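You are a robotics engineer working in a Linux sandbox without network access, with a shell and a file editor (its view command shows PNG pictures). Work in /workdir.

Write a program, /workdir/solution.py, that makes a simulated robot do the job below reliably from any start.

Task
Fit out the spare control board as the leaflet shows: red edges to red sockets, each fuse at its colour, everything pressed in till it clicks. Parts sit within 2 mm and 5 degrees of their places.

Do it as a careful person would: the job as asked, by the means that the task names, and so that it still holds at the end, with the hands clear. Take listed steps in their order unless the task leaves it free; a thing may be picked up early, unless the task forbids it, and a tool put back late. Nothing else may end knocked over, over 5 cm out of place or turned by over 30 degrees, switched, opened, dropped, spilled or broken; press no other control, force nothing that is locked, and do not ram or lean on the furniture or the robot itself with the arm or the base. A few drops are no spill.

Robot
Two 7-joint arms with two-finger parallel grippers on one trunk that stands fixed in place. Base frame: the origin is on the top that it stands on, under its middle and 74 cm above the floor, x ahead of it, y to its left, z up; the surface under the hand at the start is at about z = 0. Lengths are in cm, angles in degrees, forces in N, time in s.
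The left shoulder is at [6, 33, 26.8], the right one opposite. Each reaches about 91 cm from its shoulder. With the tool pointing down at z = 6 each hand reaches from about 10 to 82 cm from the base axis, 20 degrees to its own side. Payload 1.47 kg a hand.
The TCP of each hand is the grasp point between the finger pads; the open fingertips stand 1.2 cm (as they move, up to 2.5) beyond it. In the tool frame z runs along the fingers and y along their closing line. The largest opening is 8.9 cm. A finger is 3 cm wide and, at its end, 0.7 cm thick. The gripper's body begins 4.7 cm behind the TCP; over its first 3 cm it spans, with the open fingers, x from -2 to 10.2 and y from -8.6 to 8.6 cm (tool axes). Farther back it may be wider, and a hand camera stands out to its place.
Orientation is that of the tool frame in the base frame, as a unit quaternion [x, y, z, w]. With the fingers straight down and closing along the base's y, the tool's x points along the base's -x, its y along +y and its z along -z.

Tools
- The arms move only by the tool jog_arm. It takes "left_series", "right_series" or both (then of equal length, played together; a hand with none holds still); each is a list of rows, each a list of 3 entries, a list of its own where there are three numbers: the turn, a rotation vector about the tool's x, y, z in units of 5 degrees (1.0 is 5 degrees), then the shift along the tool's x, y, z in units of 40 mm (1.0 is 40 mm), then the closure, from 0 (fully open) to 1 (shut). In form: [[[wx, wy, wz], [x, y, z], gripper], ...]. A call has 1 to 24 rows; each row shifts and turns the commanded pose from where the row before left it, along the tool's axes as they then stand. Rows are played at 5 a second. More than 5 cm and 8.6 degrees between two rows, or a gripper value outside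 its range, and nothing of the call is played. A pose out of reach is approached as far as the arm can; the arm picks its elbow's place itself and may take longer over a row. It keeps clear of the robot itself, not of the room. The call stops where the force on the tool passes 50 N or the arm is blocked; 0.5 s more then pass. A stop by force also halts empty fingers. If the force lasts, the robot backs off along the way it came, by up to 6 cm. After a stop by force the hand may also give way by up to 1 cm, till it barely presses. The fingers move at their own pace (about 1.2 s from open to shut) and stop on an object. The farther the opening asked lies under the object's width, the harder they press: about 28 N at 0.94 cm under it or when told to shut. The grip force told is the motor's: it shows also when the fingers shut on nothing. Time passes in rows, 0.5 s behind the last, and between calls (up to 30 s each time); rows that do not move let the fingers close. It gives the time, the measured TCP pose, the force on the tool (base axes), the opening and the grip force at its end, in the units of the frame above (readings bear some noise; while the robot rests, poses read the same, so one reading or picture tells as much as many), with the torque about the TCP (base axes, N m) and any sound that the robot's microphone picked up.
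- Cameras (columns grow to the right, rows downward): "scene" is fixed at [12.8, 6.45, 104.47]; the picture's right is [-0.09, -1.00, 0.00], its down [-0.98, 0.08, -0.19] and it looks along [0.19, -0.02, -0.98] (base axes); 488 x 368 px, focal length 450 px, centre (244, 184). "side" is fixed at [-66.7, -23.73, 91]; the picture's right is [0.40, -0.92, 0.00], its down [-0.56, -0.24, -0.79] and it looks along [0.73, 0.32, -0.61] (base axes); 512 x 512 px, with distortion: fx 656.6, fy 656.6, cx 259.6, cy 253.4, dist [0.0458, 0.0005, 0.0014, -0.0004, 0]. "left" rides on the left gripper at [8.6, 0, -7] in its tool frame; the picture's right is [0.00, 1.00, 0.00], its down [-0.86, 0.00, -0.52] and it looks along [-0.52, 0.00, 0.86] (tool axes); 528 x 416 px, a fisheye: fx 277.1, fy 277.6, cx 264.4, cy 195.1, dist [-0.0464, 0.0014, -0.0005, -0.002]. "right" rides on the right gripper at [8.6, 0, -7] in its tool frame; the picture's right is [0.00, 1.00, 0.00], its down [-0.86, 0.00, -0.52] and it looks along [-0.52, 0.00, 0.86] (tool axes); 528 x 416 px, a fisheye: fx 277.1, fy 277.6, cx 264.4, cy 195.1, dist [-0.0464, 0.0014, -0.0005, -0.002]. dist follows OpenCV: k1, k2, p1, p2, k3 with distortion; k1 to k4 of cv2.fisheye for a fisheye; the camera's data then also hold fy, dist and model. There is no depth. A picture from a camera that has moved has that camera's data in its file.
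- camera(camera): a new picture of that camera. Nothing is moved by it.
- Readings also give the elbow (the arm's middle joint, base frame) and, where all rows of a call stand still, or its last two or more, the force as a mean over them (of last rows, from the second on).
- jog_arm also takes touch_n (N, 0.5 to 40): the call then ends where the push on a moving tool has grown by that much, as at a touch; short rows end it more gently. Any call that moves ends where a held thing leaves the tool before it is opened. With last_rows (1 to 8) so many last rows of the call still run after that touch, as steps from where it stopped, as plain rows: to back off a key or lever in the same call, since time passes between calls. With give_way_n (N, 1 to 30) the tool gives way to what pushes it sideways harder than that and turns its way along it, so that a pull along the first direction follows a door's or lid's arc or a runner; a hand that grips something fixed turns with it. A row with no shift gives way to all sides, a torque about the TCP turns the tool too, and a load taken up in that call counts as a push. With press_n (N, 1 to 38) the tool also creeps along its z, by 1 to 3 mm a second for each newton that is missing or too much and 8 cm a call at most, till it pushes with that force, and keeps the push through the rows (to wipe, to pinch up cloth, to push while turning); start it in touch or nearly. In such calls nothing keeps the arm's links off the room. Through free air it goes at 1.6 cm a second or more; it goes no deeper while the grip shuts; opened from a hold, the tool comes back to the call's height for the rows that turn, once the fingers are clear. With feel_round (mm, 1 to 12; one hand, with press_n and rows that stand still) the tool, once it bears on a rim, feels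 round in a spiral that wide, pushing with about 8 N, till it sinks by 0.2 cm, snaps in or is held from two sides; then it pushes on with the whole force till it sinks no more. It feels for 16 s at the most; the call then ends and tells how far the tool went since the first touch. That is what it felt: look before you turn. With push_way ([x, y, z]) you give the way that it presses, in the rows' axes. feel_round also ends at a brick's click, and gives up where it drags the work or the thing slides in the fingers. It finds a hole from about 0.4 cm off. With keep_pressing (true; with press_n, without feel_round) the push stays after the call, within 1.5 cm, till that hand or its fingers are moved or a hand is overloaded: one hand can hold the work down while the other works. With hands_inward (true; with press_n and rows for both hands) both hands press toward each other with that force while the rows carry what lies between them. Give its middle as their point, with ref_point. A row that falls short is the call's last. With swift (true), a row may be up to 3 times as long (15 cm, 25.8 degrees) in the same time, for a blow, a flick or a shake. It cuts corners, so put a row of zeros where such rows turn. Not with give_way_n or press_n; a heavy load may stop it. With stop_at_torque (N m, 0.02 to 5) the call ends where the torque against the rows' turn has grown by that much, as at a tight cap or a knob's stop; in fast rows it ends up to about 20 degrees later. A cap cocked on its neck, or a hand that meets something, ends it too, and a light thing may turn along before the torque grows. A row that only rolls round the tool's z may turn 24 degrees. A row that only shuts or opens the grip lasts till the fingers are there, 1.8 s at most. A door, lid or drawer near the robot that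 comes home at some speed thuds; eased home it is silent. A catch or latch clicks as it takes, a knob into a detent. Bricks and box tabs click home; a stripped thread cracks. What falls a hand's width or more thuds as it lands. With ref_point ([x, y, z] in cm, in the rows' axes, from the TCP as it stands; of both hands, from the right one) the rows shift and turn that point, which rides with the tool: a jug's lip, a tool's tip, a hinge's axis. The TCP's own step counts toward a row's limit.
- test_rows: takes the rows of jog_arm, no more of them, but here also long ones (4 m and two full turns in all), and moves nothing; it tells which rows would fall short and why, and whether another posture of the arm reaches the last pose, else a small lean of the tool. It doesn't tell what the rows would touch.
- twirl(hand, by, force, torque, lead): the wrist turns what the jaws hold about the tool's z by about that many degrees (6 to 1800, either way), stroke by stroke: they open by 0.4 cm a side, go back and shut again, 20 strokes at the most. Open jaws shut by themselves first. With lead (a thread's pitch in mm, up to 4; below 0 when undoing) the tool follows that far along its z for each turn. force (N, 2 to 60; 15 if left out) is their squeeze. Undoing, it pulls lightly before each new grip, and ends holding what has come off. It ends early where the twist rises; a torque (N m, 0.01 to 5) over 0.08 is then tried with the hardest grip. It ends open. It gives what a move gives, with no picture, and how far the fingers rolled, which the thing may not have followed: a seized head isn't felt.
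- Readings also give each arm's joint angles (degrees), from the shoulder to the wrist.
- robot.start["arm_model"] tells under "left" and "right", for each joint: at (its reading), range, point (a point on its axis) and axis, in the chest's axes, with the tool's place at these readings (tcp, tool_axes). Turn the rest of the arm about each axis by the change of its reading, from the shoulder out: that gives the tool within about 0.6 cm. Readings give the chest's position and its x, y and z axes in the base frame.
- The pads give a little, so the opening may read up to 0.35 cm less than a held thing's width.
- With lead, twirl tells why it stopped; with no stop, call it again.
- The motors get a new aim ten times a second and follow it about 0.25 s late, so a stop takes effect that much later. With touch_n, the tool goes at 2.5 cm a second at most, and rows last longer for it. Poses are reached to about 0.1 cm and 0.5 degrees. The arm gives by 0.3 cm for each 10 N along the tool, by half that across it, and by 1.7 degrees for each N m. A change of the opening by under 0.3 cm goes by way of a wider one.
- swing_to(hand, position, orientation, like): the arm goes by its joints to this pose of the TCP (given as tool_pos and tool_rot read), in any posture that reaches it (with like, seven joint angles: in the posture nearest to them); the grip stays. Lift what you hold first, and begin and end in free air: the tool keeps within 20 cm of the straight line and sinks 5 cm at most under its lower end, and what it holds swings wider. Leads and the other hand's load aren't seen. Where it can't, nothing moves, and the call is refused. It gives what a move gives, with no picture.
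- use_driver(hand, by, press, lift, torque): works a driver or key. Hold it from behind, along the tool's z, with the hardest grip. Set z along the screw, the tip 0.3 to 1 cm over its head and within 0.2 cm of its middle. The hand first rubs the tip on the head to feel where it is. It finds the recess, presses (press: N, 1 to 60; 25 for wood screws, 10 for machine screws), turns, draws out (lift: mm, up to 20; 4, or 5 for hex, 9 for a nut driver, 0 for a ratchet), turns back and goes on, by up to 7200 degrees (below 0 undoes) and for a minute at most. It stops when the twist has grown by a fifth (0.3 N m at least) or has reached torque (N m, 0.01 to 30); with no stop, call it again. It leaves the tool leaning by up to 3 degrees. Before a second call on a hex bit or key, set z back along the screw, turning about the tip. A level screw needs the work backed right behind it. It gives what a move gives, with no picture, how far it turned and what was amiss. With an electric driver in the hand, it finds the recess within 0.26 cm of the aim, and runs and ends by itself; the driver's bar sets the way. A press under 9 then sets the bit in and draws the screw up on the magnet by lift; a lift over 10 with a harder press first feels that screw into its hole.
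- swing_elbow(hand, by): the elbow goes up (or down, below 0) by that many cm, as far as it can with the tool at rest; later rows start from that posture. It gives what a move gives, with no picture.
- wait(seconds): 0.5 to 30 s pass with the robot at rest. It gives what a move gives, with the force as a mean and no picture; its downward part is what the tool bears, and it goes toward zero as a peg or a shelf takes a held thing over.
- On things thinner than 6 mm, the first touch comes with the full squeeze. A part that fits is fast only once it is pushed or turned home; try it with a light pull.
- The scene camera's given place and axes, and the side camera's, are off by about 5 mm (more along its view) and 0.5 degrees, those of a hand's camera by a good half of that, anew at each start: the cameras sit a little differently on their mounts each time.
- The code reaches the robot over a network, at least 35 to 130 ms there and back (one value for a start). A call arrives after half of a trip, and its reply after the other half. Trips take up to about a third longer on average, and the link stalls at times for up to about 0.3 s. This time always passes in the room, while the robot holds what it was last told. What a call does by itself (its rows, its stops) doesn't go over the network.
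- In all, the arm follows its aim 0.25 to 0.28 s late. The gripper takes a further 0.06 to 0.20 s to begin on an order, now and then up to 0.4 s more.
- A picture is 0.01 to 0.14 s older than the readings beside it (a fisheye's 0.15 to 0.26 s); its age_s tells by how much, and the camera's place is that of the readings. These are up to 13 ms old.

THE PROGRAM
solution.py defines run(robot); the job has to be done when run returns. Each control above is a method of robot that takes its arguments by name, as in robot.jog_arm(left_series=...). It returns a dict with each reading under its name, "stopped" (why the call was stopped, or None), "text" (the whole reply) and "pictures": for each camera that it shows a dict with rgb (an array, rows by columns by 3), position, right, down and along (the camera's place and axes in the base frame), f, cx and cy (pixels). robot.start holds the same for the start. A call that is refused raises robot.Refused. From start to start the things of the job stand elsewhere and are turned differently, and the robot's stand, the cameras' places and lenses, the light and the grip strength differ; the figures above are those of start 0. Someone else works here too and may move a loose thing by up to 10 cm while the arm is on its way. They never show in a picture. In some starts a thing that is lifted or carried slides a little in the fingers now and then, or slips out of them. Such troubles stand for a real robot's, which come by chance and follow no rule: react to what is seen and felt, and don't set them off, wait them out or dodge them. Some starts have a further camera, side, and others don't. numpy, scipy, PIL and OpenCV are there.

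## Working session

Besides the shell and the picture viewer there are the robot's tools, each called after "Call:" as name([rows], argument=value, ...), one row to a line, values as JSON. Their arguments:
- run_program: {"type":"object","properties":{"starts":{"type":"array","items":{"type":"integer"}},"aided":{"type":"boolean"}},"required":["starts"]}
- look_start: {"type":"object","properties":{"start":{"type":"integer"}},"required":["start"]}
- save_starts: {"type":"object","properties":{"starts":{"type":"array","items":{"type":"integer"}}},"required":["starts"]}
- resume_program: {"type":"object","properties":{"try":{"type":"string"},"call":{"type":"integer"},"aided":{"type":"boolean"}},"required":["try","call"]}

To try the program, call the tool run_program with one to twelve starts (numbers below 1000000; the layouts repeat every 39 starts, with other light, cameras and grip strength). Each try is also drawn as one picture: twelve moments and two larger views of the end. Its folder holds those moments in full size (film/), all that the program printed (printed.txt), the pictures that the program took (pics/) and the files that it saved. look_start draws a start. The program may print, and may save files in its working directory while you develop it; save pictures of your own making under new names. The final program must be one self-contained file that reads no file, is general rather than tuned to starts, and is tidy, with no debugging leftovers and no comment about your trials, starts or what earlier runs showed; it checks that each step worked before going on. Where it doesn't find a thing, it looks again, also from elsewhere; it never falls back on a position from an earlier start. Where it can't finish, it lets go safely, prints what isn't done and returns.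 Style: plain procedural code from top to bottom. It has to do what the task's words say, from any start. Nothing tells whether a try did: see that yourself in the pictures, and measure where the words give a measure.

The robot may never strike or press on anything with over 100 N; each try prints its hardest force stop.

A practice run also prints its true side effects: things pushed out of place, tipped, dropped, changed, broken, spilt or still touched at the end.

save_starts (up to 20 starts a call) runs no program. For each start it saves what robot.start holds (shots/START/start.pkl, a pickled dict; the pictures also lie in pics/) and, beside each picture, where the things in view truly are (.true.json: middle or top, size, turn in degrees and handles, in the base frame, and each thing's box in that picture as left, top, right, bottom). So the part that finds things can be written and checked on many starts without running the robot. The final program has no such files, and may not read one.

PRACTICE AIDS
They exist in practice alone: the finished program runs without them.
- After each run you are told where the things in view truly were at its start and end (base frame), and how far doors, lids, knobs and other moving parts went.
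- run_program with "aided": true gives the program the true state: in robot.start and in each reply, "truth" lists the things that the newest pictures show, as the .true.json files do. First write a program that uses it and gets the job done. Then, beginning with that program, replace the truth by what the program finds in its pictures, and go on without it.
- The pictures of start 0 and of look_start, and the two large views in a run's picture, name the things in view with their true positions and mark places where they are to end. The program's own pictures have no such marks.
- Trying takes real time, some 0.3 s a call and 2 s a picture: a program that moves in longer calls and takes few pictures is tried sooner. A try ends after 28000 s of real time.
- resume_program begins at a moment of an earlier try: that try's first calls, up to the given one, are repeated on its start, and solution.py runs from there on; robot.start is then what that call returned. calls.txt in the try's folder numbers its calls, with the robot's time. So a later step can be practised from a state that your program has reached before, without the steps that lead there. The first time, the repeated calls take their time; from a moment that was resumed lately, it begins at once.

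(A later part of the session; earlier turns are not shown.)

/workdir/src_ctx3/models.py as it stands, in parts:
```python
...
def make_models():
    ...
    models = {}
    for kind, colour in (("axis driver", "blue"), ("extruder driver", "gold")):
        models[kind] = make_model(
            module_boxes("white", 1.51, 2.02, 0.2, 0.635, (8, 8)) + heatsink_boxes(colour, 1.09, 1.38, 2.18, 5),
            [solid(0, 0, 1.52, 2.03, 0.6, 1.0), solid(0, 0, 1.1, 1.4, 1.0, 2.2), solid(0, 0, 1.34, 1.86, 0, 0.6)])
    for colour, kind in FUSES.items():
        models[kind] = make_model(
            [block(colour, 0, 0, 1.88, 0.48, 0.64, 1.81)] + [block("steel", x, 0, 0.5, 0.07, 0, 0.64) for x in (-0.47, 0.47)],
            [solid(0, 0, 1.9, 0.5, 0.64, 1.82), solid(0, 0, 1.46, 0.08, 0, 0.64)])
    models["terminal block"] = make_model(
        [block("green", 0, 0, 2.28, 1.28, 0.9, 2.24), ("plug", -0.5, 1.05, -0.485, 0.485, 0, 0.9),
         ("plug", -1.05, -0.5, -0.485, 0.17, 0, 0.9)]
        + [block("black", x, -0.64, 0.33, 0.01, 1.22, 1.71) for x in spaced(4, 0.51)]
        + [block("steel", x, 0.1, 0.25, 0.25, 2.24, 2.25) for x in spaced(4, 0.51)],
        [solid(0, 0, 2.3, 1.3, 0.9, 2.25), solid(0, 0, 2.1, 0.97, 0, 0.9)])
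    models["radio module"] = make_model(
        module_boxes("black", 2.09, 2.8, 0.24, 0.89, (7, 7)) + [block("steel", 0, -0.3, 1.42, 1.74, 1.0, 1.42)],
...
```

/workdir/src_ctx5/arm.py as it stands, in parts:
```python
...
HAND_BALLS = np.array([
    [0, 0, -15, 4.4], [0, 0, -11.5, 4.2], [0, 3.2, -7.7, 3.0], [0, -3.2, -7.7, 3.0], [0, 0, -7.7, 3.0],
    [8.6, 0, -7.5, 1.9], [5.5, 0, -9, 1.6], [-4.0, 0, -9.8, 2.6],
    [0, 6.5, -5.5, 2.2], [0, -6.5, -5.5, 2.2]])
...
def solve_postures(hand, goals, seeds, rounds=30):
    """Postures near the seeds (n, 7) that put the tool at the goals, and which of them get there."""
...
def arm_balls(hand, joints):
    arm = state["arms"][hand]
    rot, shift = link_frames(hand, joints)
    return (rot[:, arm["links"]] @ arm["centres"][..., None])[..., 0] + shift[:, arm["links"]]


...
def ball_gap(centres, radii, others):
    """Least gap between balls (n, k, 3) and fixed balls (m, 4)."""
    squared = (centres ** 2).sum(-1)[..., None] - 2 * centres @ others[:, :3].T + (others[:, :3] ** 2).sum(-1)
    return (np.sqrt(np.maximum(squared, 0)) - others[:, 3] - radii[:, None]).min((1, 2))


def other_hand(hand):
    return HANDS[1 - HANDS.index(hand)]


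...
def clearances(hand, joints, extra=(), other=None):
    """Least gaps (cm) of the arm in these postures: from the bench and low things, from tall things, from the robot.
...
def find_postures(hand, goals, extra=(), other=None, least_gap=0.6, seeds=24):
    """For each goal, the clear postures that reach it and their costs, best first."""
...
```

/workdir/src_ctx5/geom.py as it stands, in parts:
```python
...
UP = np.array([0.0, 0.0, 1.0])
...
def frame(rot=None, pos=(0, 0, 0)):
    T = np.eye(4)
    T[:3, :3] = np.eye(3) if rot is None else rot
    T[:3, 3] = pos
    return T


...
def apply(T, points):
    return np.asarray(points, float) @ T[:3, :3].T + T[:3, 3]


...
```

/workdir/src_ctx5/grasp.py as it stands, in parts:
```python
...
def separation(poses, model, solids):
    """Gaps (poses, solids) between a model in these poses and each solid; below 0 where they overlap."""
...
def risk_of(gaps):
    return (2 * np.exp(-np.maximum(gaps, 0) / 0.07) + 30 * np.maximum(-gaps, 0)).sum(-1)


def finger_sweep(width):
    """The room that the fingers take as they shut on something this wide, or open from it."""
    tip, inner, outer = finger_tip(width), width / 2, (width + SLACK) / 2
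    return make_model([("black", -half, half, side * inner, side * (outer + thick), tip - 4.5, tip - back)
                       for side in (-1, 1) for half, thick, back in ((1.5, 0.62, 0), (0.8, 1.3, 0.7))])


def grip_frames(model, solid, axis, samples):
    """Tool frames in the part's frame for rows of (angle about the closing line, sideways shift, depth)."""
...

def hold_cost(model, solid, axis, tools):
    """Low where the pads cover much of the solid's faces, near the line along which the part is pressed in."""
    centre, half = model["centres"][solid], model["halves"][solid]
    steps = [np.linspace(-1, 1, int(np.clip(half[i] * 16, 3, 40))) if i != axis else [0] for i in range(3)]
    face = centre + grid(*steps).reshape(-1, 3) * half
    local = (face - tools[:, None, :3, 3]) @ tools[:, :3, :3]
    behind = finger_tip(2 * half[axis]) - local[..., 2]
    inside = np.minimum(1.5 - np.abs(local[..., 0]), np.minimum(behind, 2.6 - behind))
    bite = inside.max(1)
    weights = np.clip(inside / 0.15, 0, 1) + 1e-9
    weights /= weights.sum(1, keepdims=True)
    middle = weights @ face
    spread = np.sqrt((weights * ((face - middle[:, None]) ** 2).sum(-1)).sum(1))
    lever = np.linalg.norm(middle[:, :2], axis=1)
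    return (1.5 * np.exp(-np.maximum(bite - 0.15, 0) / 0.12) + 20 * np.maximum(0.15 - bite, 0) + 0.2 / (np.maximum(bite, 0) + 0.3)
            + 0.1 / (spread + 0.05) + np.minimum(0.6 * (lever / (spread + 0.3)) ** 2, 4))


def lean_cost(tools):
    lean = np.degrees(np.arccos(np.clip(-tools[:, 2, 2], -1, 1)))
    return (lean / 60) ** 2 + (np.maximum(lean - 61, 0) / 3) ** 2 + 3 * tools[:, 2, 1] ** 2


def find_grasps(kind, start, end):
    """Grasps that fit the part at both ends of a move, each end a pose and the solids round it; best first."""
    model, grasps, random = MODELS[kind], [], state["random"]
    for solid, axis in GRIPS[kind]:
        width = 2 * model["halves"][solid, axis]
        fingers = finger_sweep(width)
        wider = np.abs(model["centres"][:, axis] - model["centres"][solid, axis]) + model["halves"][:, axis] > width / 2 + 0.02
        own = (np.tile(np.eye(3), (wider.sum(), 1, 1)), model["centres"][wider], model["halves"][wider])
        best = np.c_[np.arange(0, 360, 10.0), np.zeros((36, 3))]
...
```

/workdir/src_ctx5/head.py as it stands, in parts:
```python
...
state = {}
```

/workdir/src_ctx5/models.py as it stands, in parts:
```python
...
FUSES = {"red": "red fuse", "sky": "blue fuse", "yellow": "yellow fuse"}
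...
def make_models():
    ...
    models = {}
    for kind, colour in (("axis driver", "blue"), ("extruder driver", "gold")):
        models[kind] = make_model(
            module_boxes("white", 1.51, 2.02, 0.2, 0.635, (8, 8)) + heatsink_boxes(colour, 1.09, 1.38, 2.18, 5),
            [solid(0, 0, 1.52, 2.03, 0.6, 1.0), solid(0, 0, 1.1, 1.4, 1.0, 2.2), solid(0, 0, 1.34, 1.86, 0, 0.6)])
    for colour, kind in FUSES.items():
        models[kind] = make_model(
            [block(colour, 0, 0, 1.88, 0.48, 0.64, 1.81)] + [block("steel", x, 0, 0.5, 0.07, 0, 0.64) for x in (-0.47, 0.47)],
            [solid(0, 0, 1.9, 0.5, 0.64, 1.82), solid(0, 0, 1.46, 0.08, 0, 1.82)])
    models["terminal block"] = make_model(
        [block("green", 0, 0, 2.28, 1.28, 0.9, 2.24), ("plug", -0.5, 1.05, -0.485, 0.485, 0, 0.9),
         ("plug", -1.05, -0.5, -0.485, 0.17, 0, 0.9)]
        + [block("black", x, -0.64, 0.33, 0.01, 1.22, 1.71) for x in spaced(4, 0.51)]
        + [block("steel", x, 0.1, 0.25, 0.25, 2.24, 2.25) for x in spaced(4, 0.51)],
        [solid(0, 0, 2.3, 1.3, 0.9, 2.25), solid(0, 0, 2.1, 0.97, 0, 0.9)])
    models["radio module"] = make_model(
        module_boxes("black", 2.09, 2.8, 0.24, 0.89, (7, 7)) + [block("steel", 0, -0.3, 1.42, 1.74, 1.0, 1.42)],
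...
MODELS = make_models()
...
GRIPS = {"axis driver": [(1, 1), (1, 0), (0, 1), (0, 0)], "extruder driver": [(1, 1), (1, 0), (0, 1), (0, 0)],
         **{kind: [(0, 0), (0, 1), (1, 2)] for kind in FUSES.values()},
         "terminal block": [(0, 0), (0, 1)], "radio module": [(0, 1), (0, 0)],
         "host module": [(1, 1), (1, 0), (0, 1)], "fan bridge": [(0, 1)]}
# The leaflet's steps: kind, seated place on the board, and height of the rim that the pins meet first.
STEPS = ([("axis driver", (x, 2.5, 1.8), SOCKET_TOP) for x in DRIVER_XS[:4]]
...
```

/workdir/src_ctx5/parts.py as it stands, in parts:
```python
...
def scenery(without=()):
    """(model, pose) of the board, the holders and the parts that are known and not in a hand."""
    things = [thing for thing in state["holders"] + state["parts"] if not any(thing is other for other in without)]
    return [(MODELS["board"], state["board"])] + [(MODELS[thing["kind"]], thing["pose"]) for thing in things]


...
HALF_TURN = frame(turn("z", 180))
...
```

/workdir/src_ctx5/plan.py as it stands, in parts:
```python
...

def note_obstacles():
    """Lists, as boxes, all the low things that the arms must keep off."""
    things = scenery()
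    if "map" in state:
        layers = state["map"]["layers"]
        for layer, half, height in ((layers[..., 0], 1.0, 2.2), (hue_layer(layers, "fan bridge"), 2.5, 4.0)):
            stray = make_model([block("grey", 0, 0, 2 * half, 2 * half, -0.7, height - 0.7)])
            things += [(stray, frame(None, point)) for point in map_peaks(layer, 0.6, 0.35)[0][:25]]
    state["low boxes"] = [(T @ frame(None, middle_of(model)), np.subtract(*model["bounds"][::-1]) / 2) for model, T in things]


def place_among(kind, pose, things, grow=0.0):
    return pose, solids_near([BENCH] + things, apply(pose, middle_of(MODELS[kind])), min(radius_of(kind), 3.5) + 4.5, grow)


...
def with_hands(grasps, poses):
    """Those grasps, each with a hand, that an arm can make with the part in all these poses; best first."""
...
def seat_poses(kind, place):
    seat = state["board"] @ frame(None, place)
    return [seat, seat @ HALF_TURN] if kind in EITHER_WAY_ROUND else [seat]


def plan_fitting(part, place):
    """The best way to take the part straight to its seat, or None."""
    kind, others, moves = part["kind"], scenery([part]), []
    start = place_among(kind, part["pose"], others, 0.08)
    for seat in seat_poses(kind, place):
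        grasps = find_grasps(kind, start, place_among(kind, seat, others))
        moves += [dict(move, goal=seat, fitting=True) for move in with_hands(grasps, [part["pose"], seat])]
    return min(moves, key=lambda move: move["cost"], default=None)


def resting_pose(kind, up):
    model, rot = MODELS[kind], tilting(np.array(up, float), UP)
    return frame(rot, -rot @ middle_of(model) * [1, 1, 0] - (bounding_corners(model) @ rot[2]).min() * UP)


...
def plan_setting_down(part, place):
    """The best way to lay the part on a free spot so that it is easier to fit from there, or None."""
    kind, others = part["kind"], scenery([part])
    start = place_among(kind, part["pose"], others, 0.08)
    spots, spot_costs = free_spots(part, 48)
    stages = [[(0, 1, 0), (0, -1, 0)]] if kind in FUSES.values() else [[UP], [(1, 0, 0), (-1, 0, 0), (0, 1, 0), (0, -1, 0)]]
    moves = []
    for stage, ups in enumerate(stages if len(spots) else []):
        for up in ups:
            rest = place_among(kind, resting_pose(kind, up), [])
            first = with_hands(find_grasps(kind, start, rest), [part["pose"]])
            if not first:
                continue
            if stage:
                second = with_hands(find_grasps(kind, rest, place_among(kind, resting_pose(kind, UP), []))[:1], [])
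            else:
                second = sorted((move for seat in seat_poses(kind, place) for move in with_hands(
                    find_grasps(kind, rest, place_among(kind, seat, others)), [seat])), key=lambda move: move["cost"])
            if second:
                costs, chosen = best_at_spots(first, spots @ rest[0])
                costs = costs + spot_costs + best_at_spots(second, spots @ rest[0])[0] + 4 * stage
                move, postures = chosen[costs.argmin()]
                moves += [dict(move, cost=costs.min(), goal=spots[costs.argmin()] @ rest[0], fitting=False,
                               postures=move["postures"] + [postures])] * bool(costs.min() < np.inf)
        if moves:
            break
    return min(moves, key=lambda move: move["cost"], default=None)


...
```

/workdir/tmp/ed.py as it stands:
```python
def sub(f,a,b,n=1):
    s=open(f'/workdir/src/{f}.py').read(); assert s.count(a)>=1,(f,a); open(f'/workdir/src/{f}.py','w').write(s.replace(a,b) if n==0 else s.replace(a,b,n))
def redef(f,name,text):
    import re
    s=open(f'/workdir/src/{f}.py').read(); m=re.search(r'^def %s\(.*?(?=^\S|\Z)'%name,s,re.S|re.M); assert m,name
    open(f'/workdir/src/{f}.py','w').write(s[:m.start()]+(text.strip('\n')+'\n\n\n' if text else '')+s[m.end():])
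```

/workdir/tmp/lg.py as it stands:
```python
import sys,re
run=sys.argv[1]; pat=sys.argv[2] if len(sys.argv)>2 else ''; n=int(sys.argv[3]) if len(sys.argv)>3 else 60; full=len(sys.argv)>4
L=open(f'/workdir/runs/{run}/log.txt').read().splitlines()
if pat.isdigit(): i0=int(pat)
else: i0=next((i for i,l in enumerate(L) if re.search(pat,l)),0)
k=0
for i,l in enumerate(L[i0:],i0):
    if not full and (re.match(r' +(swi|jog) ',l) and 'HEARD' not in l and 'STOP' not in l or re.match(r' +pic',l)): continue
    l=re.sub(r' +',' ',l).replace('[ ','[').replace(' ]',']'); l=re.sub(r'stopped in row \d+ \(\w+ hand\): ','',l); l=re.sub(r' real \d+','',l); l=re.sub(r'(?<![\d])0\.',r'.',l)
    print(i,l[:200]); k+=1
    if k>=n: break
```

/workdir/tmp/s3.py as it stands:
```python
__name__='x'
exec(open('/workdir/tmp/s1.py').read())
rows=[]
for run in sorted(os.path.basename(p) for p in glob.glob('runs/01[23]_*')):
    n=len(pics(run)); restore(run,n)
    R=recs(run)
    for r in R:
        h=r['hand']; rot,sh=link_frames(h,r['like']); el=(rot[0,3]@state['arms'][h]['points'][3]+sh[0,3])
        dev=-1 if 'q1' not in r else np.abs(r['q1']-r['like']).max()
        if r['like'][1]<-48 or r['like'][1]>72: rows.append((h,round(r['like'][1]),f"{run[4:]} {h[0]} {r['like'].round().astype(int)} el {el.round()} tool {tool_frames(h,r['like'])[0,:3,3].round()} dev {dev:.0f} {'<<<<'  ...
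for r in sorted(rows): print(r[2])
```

View /workdir/start0/pics/000_side.png

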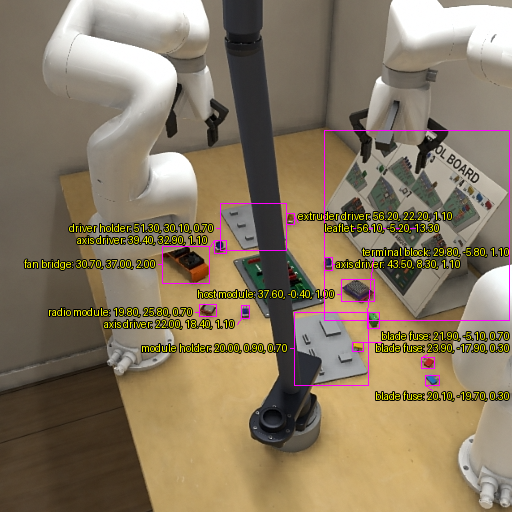

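```bash
cd /workdir && cat > tmp/e.py <<'EOF'
exec(open('/workdir/tmp/ed.py').read())
redef('grasp','find_grasps','''
def find_grasps(kind, places, zone=(-20, 20)):
    """Grasps that fit the part in all these places, each a pose and the solids round it; best first.

    zone gives the heights, on the part, between which the fingers have to stay.
    """
    model, grasps, random = MODELS[kind], [], state["random"]
    for solid, axis in GRIPS[kind]:
        width = 2 * model["halves"][solid, axis]
        fingers = finger_sweep(width)
        wider = np.abs(model["centres"][:, axis] - model["centres"][solid, axis]) + model["halves"][:, axis] > width / 2 + 0.02
        centres = np.vstack([model["centres"][wider], (zone[0] - 20) * UP, (zone[1] + 20) * UP])
        own = np.tile(np.eye(3), (len(centres), 1, 1)), centres, np.vstack([model["halves"][wider], np.full((2, 3), 20)])
        angles = np.arange(0, 360, 10.0)[:, None]
        tools = grip_frames(model, solid, axis, angles * [1, 0, 0])
        angles = angles[np.max([lean_cost(pose @ tools) for pose, _ in places], 0) < 12]
        if not len(angles):
            continue
        best = angles * [1, 0, 0]
        for spread in (1, 0.5, 0.25, 0.12, 0.06, 0.03):
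            samples = best[:, None] + random.normal(0, spread * np.array([12, 1.2, 0.8]), (len(best), 32, 3))
            samples[:, 0] = best
            samples[..., 0] = np.clip(samples[..., 0], angles - 5, angles + 5)
            samples = samples.reshape(-1, 3)
            tools = grip_frames(model, solid, axis, samples)
            costs = hold_cost(model, solid, axis, tools, zone[1] == 20) + risk_of(separation(tools, fingers, own))
            for pose, solids in places:
                costs += lean_cost(pose @ tools) + risk_of(separation(pose @ tools, fingers, solids))
            rows = np.arange(len(best)) * 32 + costs.reshape(-1, 32).argmin(1)
            best = samples[rows]
        grasps += [{"cost": cost, "tool": tool @ flip, "width": width, "solid": solid, "axis": axis}
                   for cost, tool in zip(costs[rows], tools[rows]) for flip in (np.eye(4), HALF_TURN) if cost < 10]
    return sorted(grasps, key=lambda grasp: grasp["cost"])[:24]
''')
sub('grasp','def hold_cost(model, solid, axis, tools):\n    """Low where the pads cover much of the solid\'s faces, near the line along which the part is pressed in."""',
 'def hold_cost(model, solid, axis, tools, pressing):\n    """Low where the pads cover much of the solid\'s faces and, for pressing the part in, lie near its upright."""')
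sub('grasp','+ np.minimum(0.6 * (lever','+ pressing * np.minimum(0.6 * (lever')
sub('models','# The leaflet\'s steps','''# For passing a part from hand to hand: the first hand grips it below this height, the second above.
WAISTS = {"axis driver": 1.42, "extruder driver": 1.42, "terminal block": 1.55, "host module": 1.42,
          **{kind: 1.2 for kind in FUSES.values()}}
# The leaflet's steps''')
sub('models','[solid(0, 0, 1.9, 0.5, 0.64, 1.82), solid(0, 0, 1.46, 0.08, 0, 1.82)]','[solid(0, 0, 1.9, 0.5, 0.64, 1.82), solid(0, 0, 1.46, 0.08, 0, 0.64)]')
sub('models','[(0, 0), (0, 1), (1, 2)] for kind','[(0, 0), (0, 1)] for kind')
sub('plan','find_grasps(kind, start, place_among(kind, seat, others))','find_grasps(kind, [start, place_among(kind, seat, others)])')
sub('plan','find_grasps(kind, start, rest)','find_grasps(kind, [start, rest])')
sub('plan','find_grasps(kind, rest, place_among(kind, resting_pose(kind, UP), []))','find_grasps(kind, [rest, place_among(kind, resting_pose(kind, UP), [])])')
sub('plan','find_grasps(kind, rest, place_among(kind, seat, others))','find_grasps(kind, [rest, place_among(kind, seat, others)])')
sub('plan','def resting_pose(','''def drawn_back(tool, distance):
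    return tool @ frame(None, [0, 0, -distance])


def hands_apart(first, second):
    """Least gap between the bodies of two hands at these tool poses."""
    others = np.c_[apply(second, HAND_BALLS[:, :3]), HAND_BALLS[:, 3]]
    return ball_gap(apply(first, HAND_BALLS[:, :3])[None], HAND_BALLS[:, 3], others)[0]


def arms_apart(hand, joints, other):
    """Least gap between the two arms in these postures, but for that between their hands."""
    arm = state["arms"][hand]
    gaps = np.linalg.norm(arm_balls(hand, joints)[0][:, None] - arm_balls(other_hand(hand), other)[0], axis=-1)
    in_hand = arm["links"] == 6
    return (gaps - arm["radii"][:, None] - arm["radii"])[~(in_hand[:, None] & in_hand)].min()


def plan_meeting(give, take):
    """Where, low over the bench, both hands can hold the part: its cost, the part's pose and the arms' postures."""
    random, count = state["random"], 3000
    poses = np.tile(np.eye(4), (count, 1, 1))
    poses[:, :3, :3] = Rotation.from_quat(random.normal(size=(count, 4))).as_matrix()
    spots = random.uniform([-36, -22, 6], [36, 10, 20], (count, 3))
    poses[:, :3, 3] = apply(state["board"], spots)
    own = spots[:, 2] / 8 + 1.5 * (np.abs(spots[:, :2]) < (12, 9)).all(1)
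    costs = own.copy()
    for move in (give, take):
        along = poses[:, :3, :3] @ move["tool"][:3, 2]
        wrists = poses[:, :3, 3] - 20 * along
        reach = np.linalg.norm(wrists - state["arms"][move["hand"]]["points"][0], axis=1)
        costs += 1.5 * along[:, 2] + ((reach - 40) / 20) ** 2 + np.maximum(9 - wrists[:, 2], 0)
    chosen = np.argsort(costs)[:40]
    poses, own = poses[chosen], own[chosen]
    fingers = [[0, 0, 1.5, 3.5]]
    giving, taking = (find_postures(move["hand"], poses @ move["tool"], fingers, None, 1.5, 8) for move in (give, take))
    best = (np.inf, None, None)
    for pose, cost, (first, first_costs), (second, second_costs) in zip(poses, own, giving, taking):
        if len(first) and len(second):
            room = arms_apart(give["hand"], first[0], second[0])
            cost += 0.5 * (first_costs[0] + second_costs[0]) + np.maximum(8 - room, 0) / 2
            if room > 3 and cost < best[0]:
                before, reached = solve_postures(take["hand"], drawn_back(pose @ take["tool"], MEETING_GAP), second[0])
                if reached[0] and clearances(take["hand"], before, fingers, first[0]).min() > 0:
                    best = (cost, pose, (first[:1], before))
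    return best


def plan_handing(part, place):
    """The best way to pick the part up with one hand and fit it with the other, or None."""
    kind, others, takers = part["kind"], scenery([part]), []
    if kind not in WAISTS:
        return None
    start = place_among(kind, part["pose"], others, 0.08)
    givers = with_hands(find_grasps(kind, [start], (-20, WAISTS[kind])), [part["pose"]])
    for seat in seat_poses(kind, place):
        grasps = find_grasps(kind, [place_among(kind, seat, others)], (WAISTS[kind], 20))
        takers += [dict(move, goal=seat, fitting=True) for move in with_hands(grasps[:10], [seat])]
    pairs = sorted(((give["cost"] + take["cost"], give, take) for give in givers for take in takers
                    if give["hand"] != take["hand"]), key=lambda pair: pair[0])
    moves = []
    for cost, give, take in pairs[:60]:
        room = hands_apart(give["tool"], take["tool"])
        if room > 1.5 and len(moves) < 3:
            more, meeting, postures = plan_meeting(give, take)
            moves.append(dict(give, cost=cost + 0.4 * more + max(0, 3 - room), taker=take, meeting=meeting, meeting_postures=postures))
    return min((move for move in moves if move["cost"] < np.inf), key=lambda move: move["cost"], default=None)


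def resting_pose(''')
sub('plan','\n\ndef note_obstacles','\nMEETING_GAP = 13\n\n\ndef note_obstacles')
EOF
python tmp/e.py; cat tmp/p1.py; python tmp/lg.py 014_start0 'PLAN red' 3; grep -n "PLAN" runs/014_start0/log.txt | cut -c1-220 | head -20
```

```text
__name__='x'; exec(open('/workdir/tmp/s3.py').read())
def world(s):
    S=setup(s); state.update(active='left',setbacks=0,tried=[],hints=[])
    state['tool']={h:np.eye(4) for h in HANDS}
    L=state['leaflet']; globals()['find_leaflet']=lambda v:L; note_room([])
    fz=list(FUSES.values())
    for t in TRUTH[s]:
        k=t['name']
        if k[-4:] in('lder','flet'): continue
        if k=='blade fuse':
            if not fz: continue
            k=fz.pop()
        rot=turn('z',t['yaw'])@turn('x' if 'fuse' in k or s%2 else 'y',t['tilt']*(1 if s%3 else -1))
        T=frame(rot,np.array(t['centre'])-rot@middle_of(MODELS[k]))
        state['parts'].append(dict(kind=k,pose=settled(k,T),seated=False,tilt=t['tilt']))
    update_map(S); update_map(S); update_map(S); note_obstacles()
    state['parking']={h:choose_parking(h) for h in HANDS}
def desc(part,m):
    if m is None: return 'None'
    ln=lambda T:round(np.degrees(np.arccos(-T[2,2])))*(1 if T[2,0]>0 else -1)
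    tip=apply(m['tool'],[0,0,finger_tip(m['width'])])
    return f"{'FIT' if m['fitting'] else 'down'} {m['hand']} cost {m['cost']:.2f} grip {m['solid']},{m['axis']} lean {ln(part['pose']@m['tool'])} -> {ln(m['goal']@m['tool'])} tip {tip.round(2)} short {m['short']:.2f}"
if __name__=='x' and len(sys.argv)>1 and sys.argv[0].endswith('p1.py'):
  for s in map(int,sys.argv[1:]):
    world(s); print('start',s,len(state['low boxes']))
    for kind,place,rim in STEPS:
        c=[p for p in loose_parts() if p['kind']==kind]
        if not c: continue
        part=c[0]
        for i in range(4):
            t=time.time(); m=plan_move(part,place); print('  ',kind,part['tilt'],apply(inverse(state['board']),centre_of(part)).round(1),desc(part,m),'%.1fs'%(time.time()-t),flush=True)
            if m is None: forget(part); break
            part['pose']=m['goal']
            if m['fitting']: part['seated']=True; break
425 PLAN red fuse [31.91 16.96 .25] up [. 1. -.] [err [-.07 .01 -.05] tilt 90] down left cost 13.79 grip 0,0 lean -19 -> -19 tip [. .4 1.87] short .00 to [30.21 -28.12 .22]
430  refit red fuse [31.94 16.99 .24] up [-. 1. -.] [err [-.07 -.03 -.05] tilt 90] moved [-. -.04 -. .02 .31 .55] sh .93 fi .83 hue .94 lead .00 g 190 GOOD
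433  refit red fuse [31.95 17.01 .24] up [-. 1. -.01] [err [-.06 -.05 -.06] tilt 90] moved [. -.02 -. .43 .01 .35] sh .89 fi .79 hue .94 lead .00 g 186 GOOD
76:PLAN axis driver [-0.44 12.44  1.05] up [-0. -0.  1.] [err [-0.06 -0.05 -0.05] tilt 0] FIT left cost 0.51 grip 1,1 lean -5 -> -5 tip [0.02 0.   1.4 ] short 0.00 to [-5.7  2.5  1.8]
103:PLAN axis driver [-15.02  -7.8    1.08] up [-0. -0.  1.] [err [-0.04 -0.05 -0.02] tilt 0] FIT left cost 0.41 grip 1,0 lean 0 -> 0 tip [0.   0.08 1.35] short 0.00 to [-5.7  2.5  1.8]
138:PLAN axis driver [-12.98   3.25   1.64] up [0.01 0.   1.  ] [err [-0.05  0.02 -0.06] tilt 0] FIT left cost 0.48 grip 1,1 lean 1 -> 1 tip [0.7  0.   1.37] short 0.00 to [-3.6  2.5  1.8]
174:PLAN axis driver [ 7.49 -9.99  1.09] up [-0.  0.  1.] [err [-0.06  0.03 -0.  ] tilt 0] FIT left cost 0.94 grip 1,1 lean -15 -> -15 tip [0.85 0.   1.72] short 0.00 to [-1.5  2.5  1.8]
209:PLAN axis driver [-0.26 12.23  1.11] up [-0.  0.  1.] [err [-0.05 -0.04  0.01] tilt 0] FIT left cost 0.53 grip 1,1 lean 5 -> 6 tip [0.56 0.   1.49] short 0.00 to [0.6 2.5 1.8]
263:PLAN extruder driver [-21.35  18.96   1.14] up [ 0.08 -0.    1.  ] [err [ 0.   -0.02  0.03] tilt 0] FIT left cost 1.32 grip 1,1 lean -19 -> -15 tip [0.7 0.  1.7] short 0.00 to [2.7 2.5 1.8]
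291:PLAN extruder driver [-11.09   7.65   0.72] up [-0.98 -0.   -0.18] [err [-0.06 -0.02  0.02] tilt 100] down left cost 8.59 grip 0,1 lean 1 -> -10 tip [0.12 0.   0.29] short 0.00 to [-36.17   4.29   0.76]
311:PLAN extruder driver [-36.67   3.44   0.75] up [-1. -0. -0.] [err [-0.11 -0.01 -1.45] tilt 90] down left cost 4.26 grip 1,1 lean 56 -> -34 tip [-0.78  0.    1.3 ] short 0.00 to [-39.2  -1.4   0. ]
339:PLAN extruder driver [-36.85   3.29   0.65] up [-1.   -0.   -0.04] [err [ 0.11 -0.08 -1.65] tilt 100] down left cost 4.79 grip 1,1 lean 60 -> -32 tip [-0.94  0.    1.23] short 0.00 to [-39.2   4.6   0. ]
366:PLAN extruder driver [-36.94   3.07   0.57] up [-1.    0.   -0.07] [err [-0.08  0.04 -1.64] tilt 100] down left cost 5.08 grip 1,1 lean 57 -> -37 tip [-0.95  0.    1.19] short 0.00 to [-40.4  -0.2   0. ]
386:PLAN extruder driver [-40.46  -0.34   1.1 ] up [ 0. -0.  1.] [err [-0.13  0.14 -1.4 ] tilt 8] FIT left cost 0.67 grip 1,1 lean 1 -> 1 tip [0.52 0.   1.38] short 0.00 to [2.7 2.5 1.8]
426:PLAN red fuse [31.91 16.96  0.25] up [ 0.  1. -0.] [err [-0.07  0.01 -0.05] tilt 90] down left cost 13.79 grip 0,0 lean -19 -> -19 tip [0.   0.4  1.87] short 0.00 to [ 30.21 -28.12   0.22]
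449:PLAN red fuse [ 30.45 -28.93   0.2 ] up [-0.    1.   -0.01] [err [-0.08 -0.1  -1.58] tilt 89] FIT left cost 7.30 grip 0,0 lean 63 -> -27 tip [0.  1.2 1.1] short 0.16 to [ 6.2  -0.8   1.75]
```

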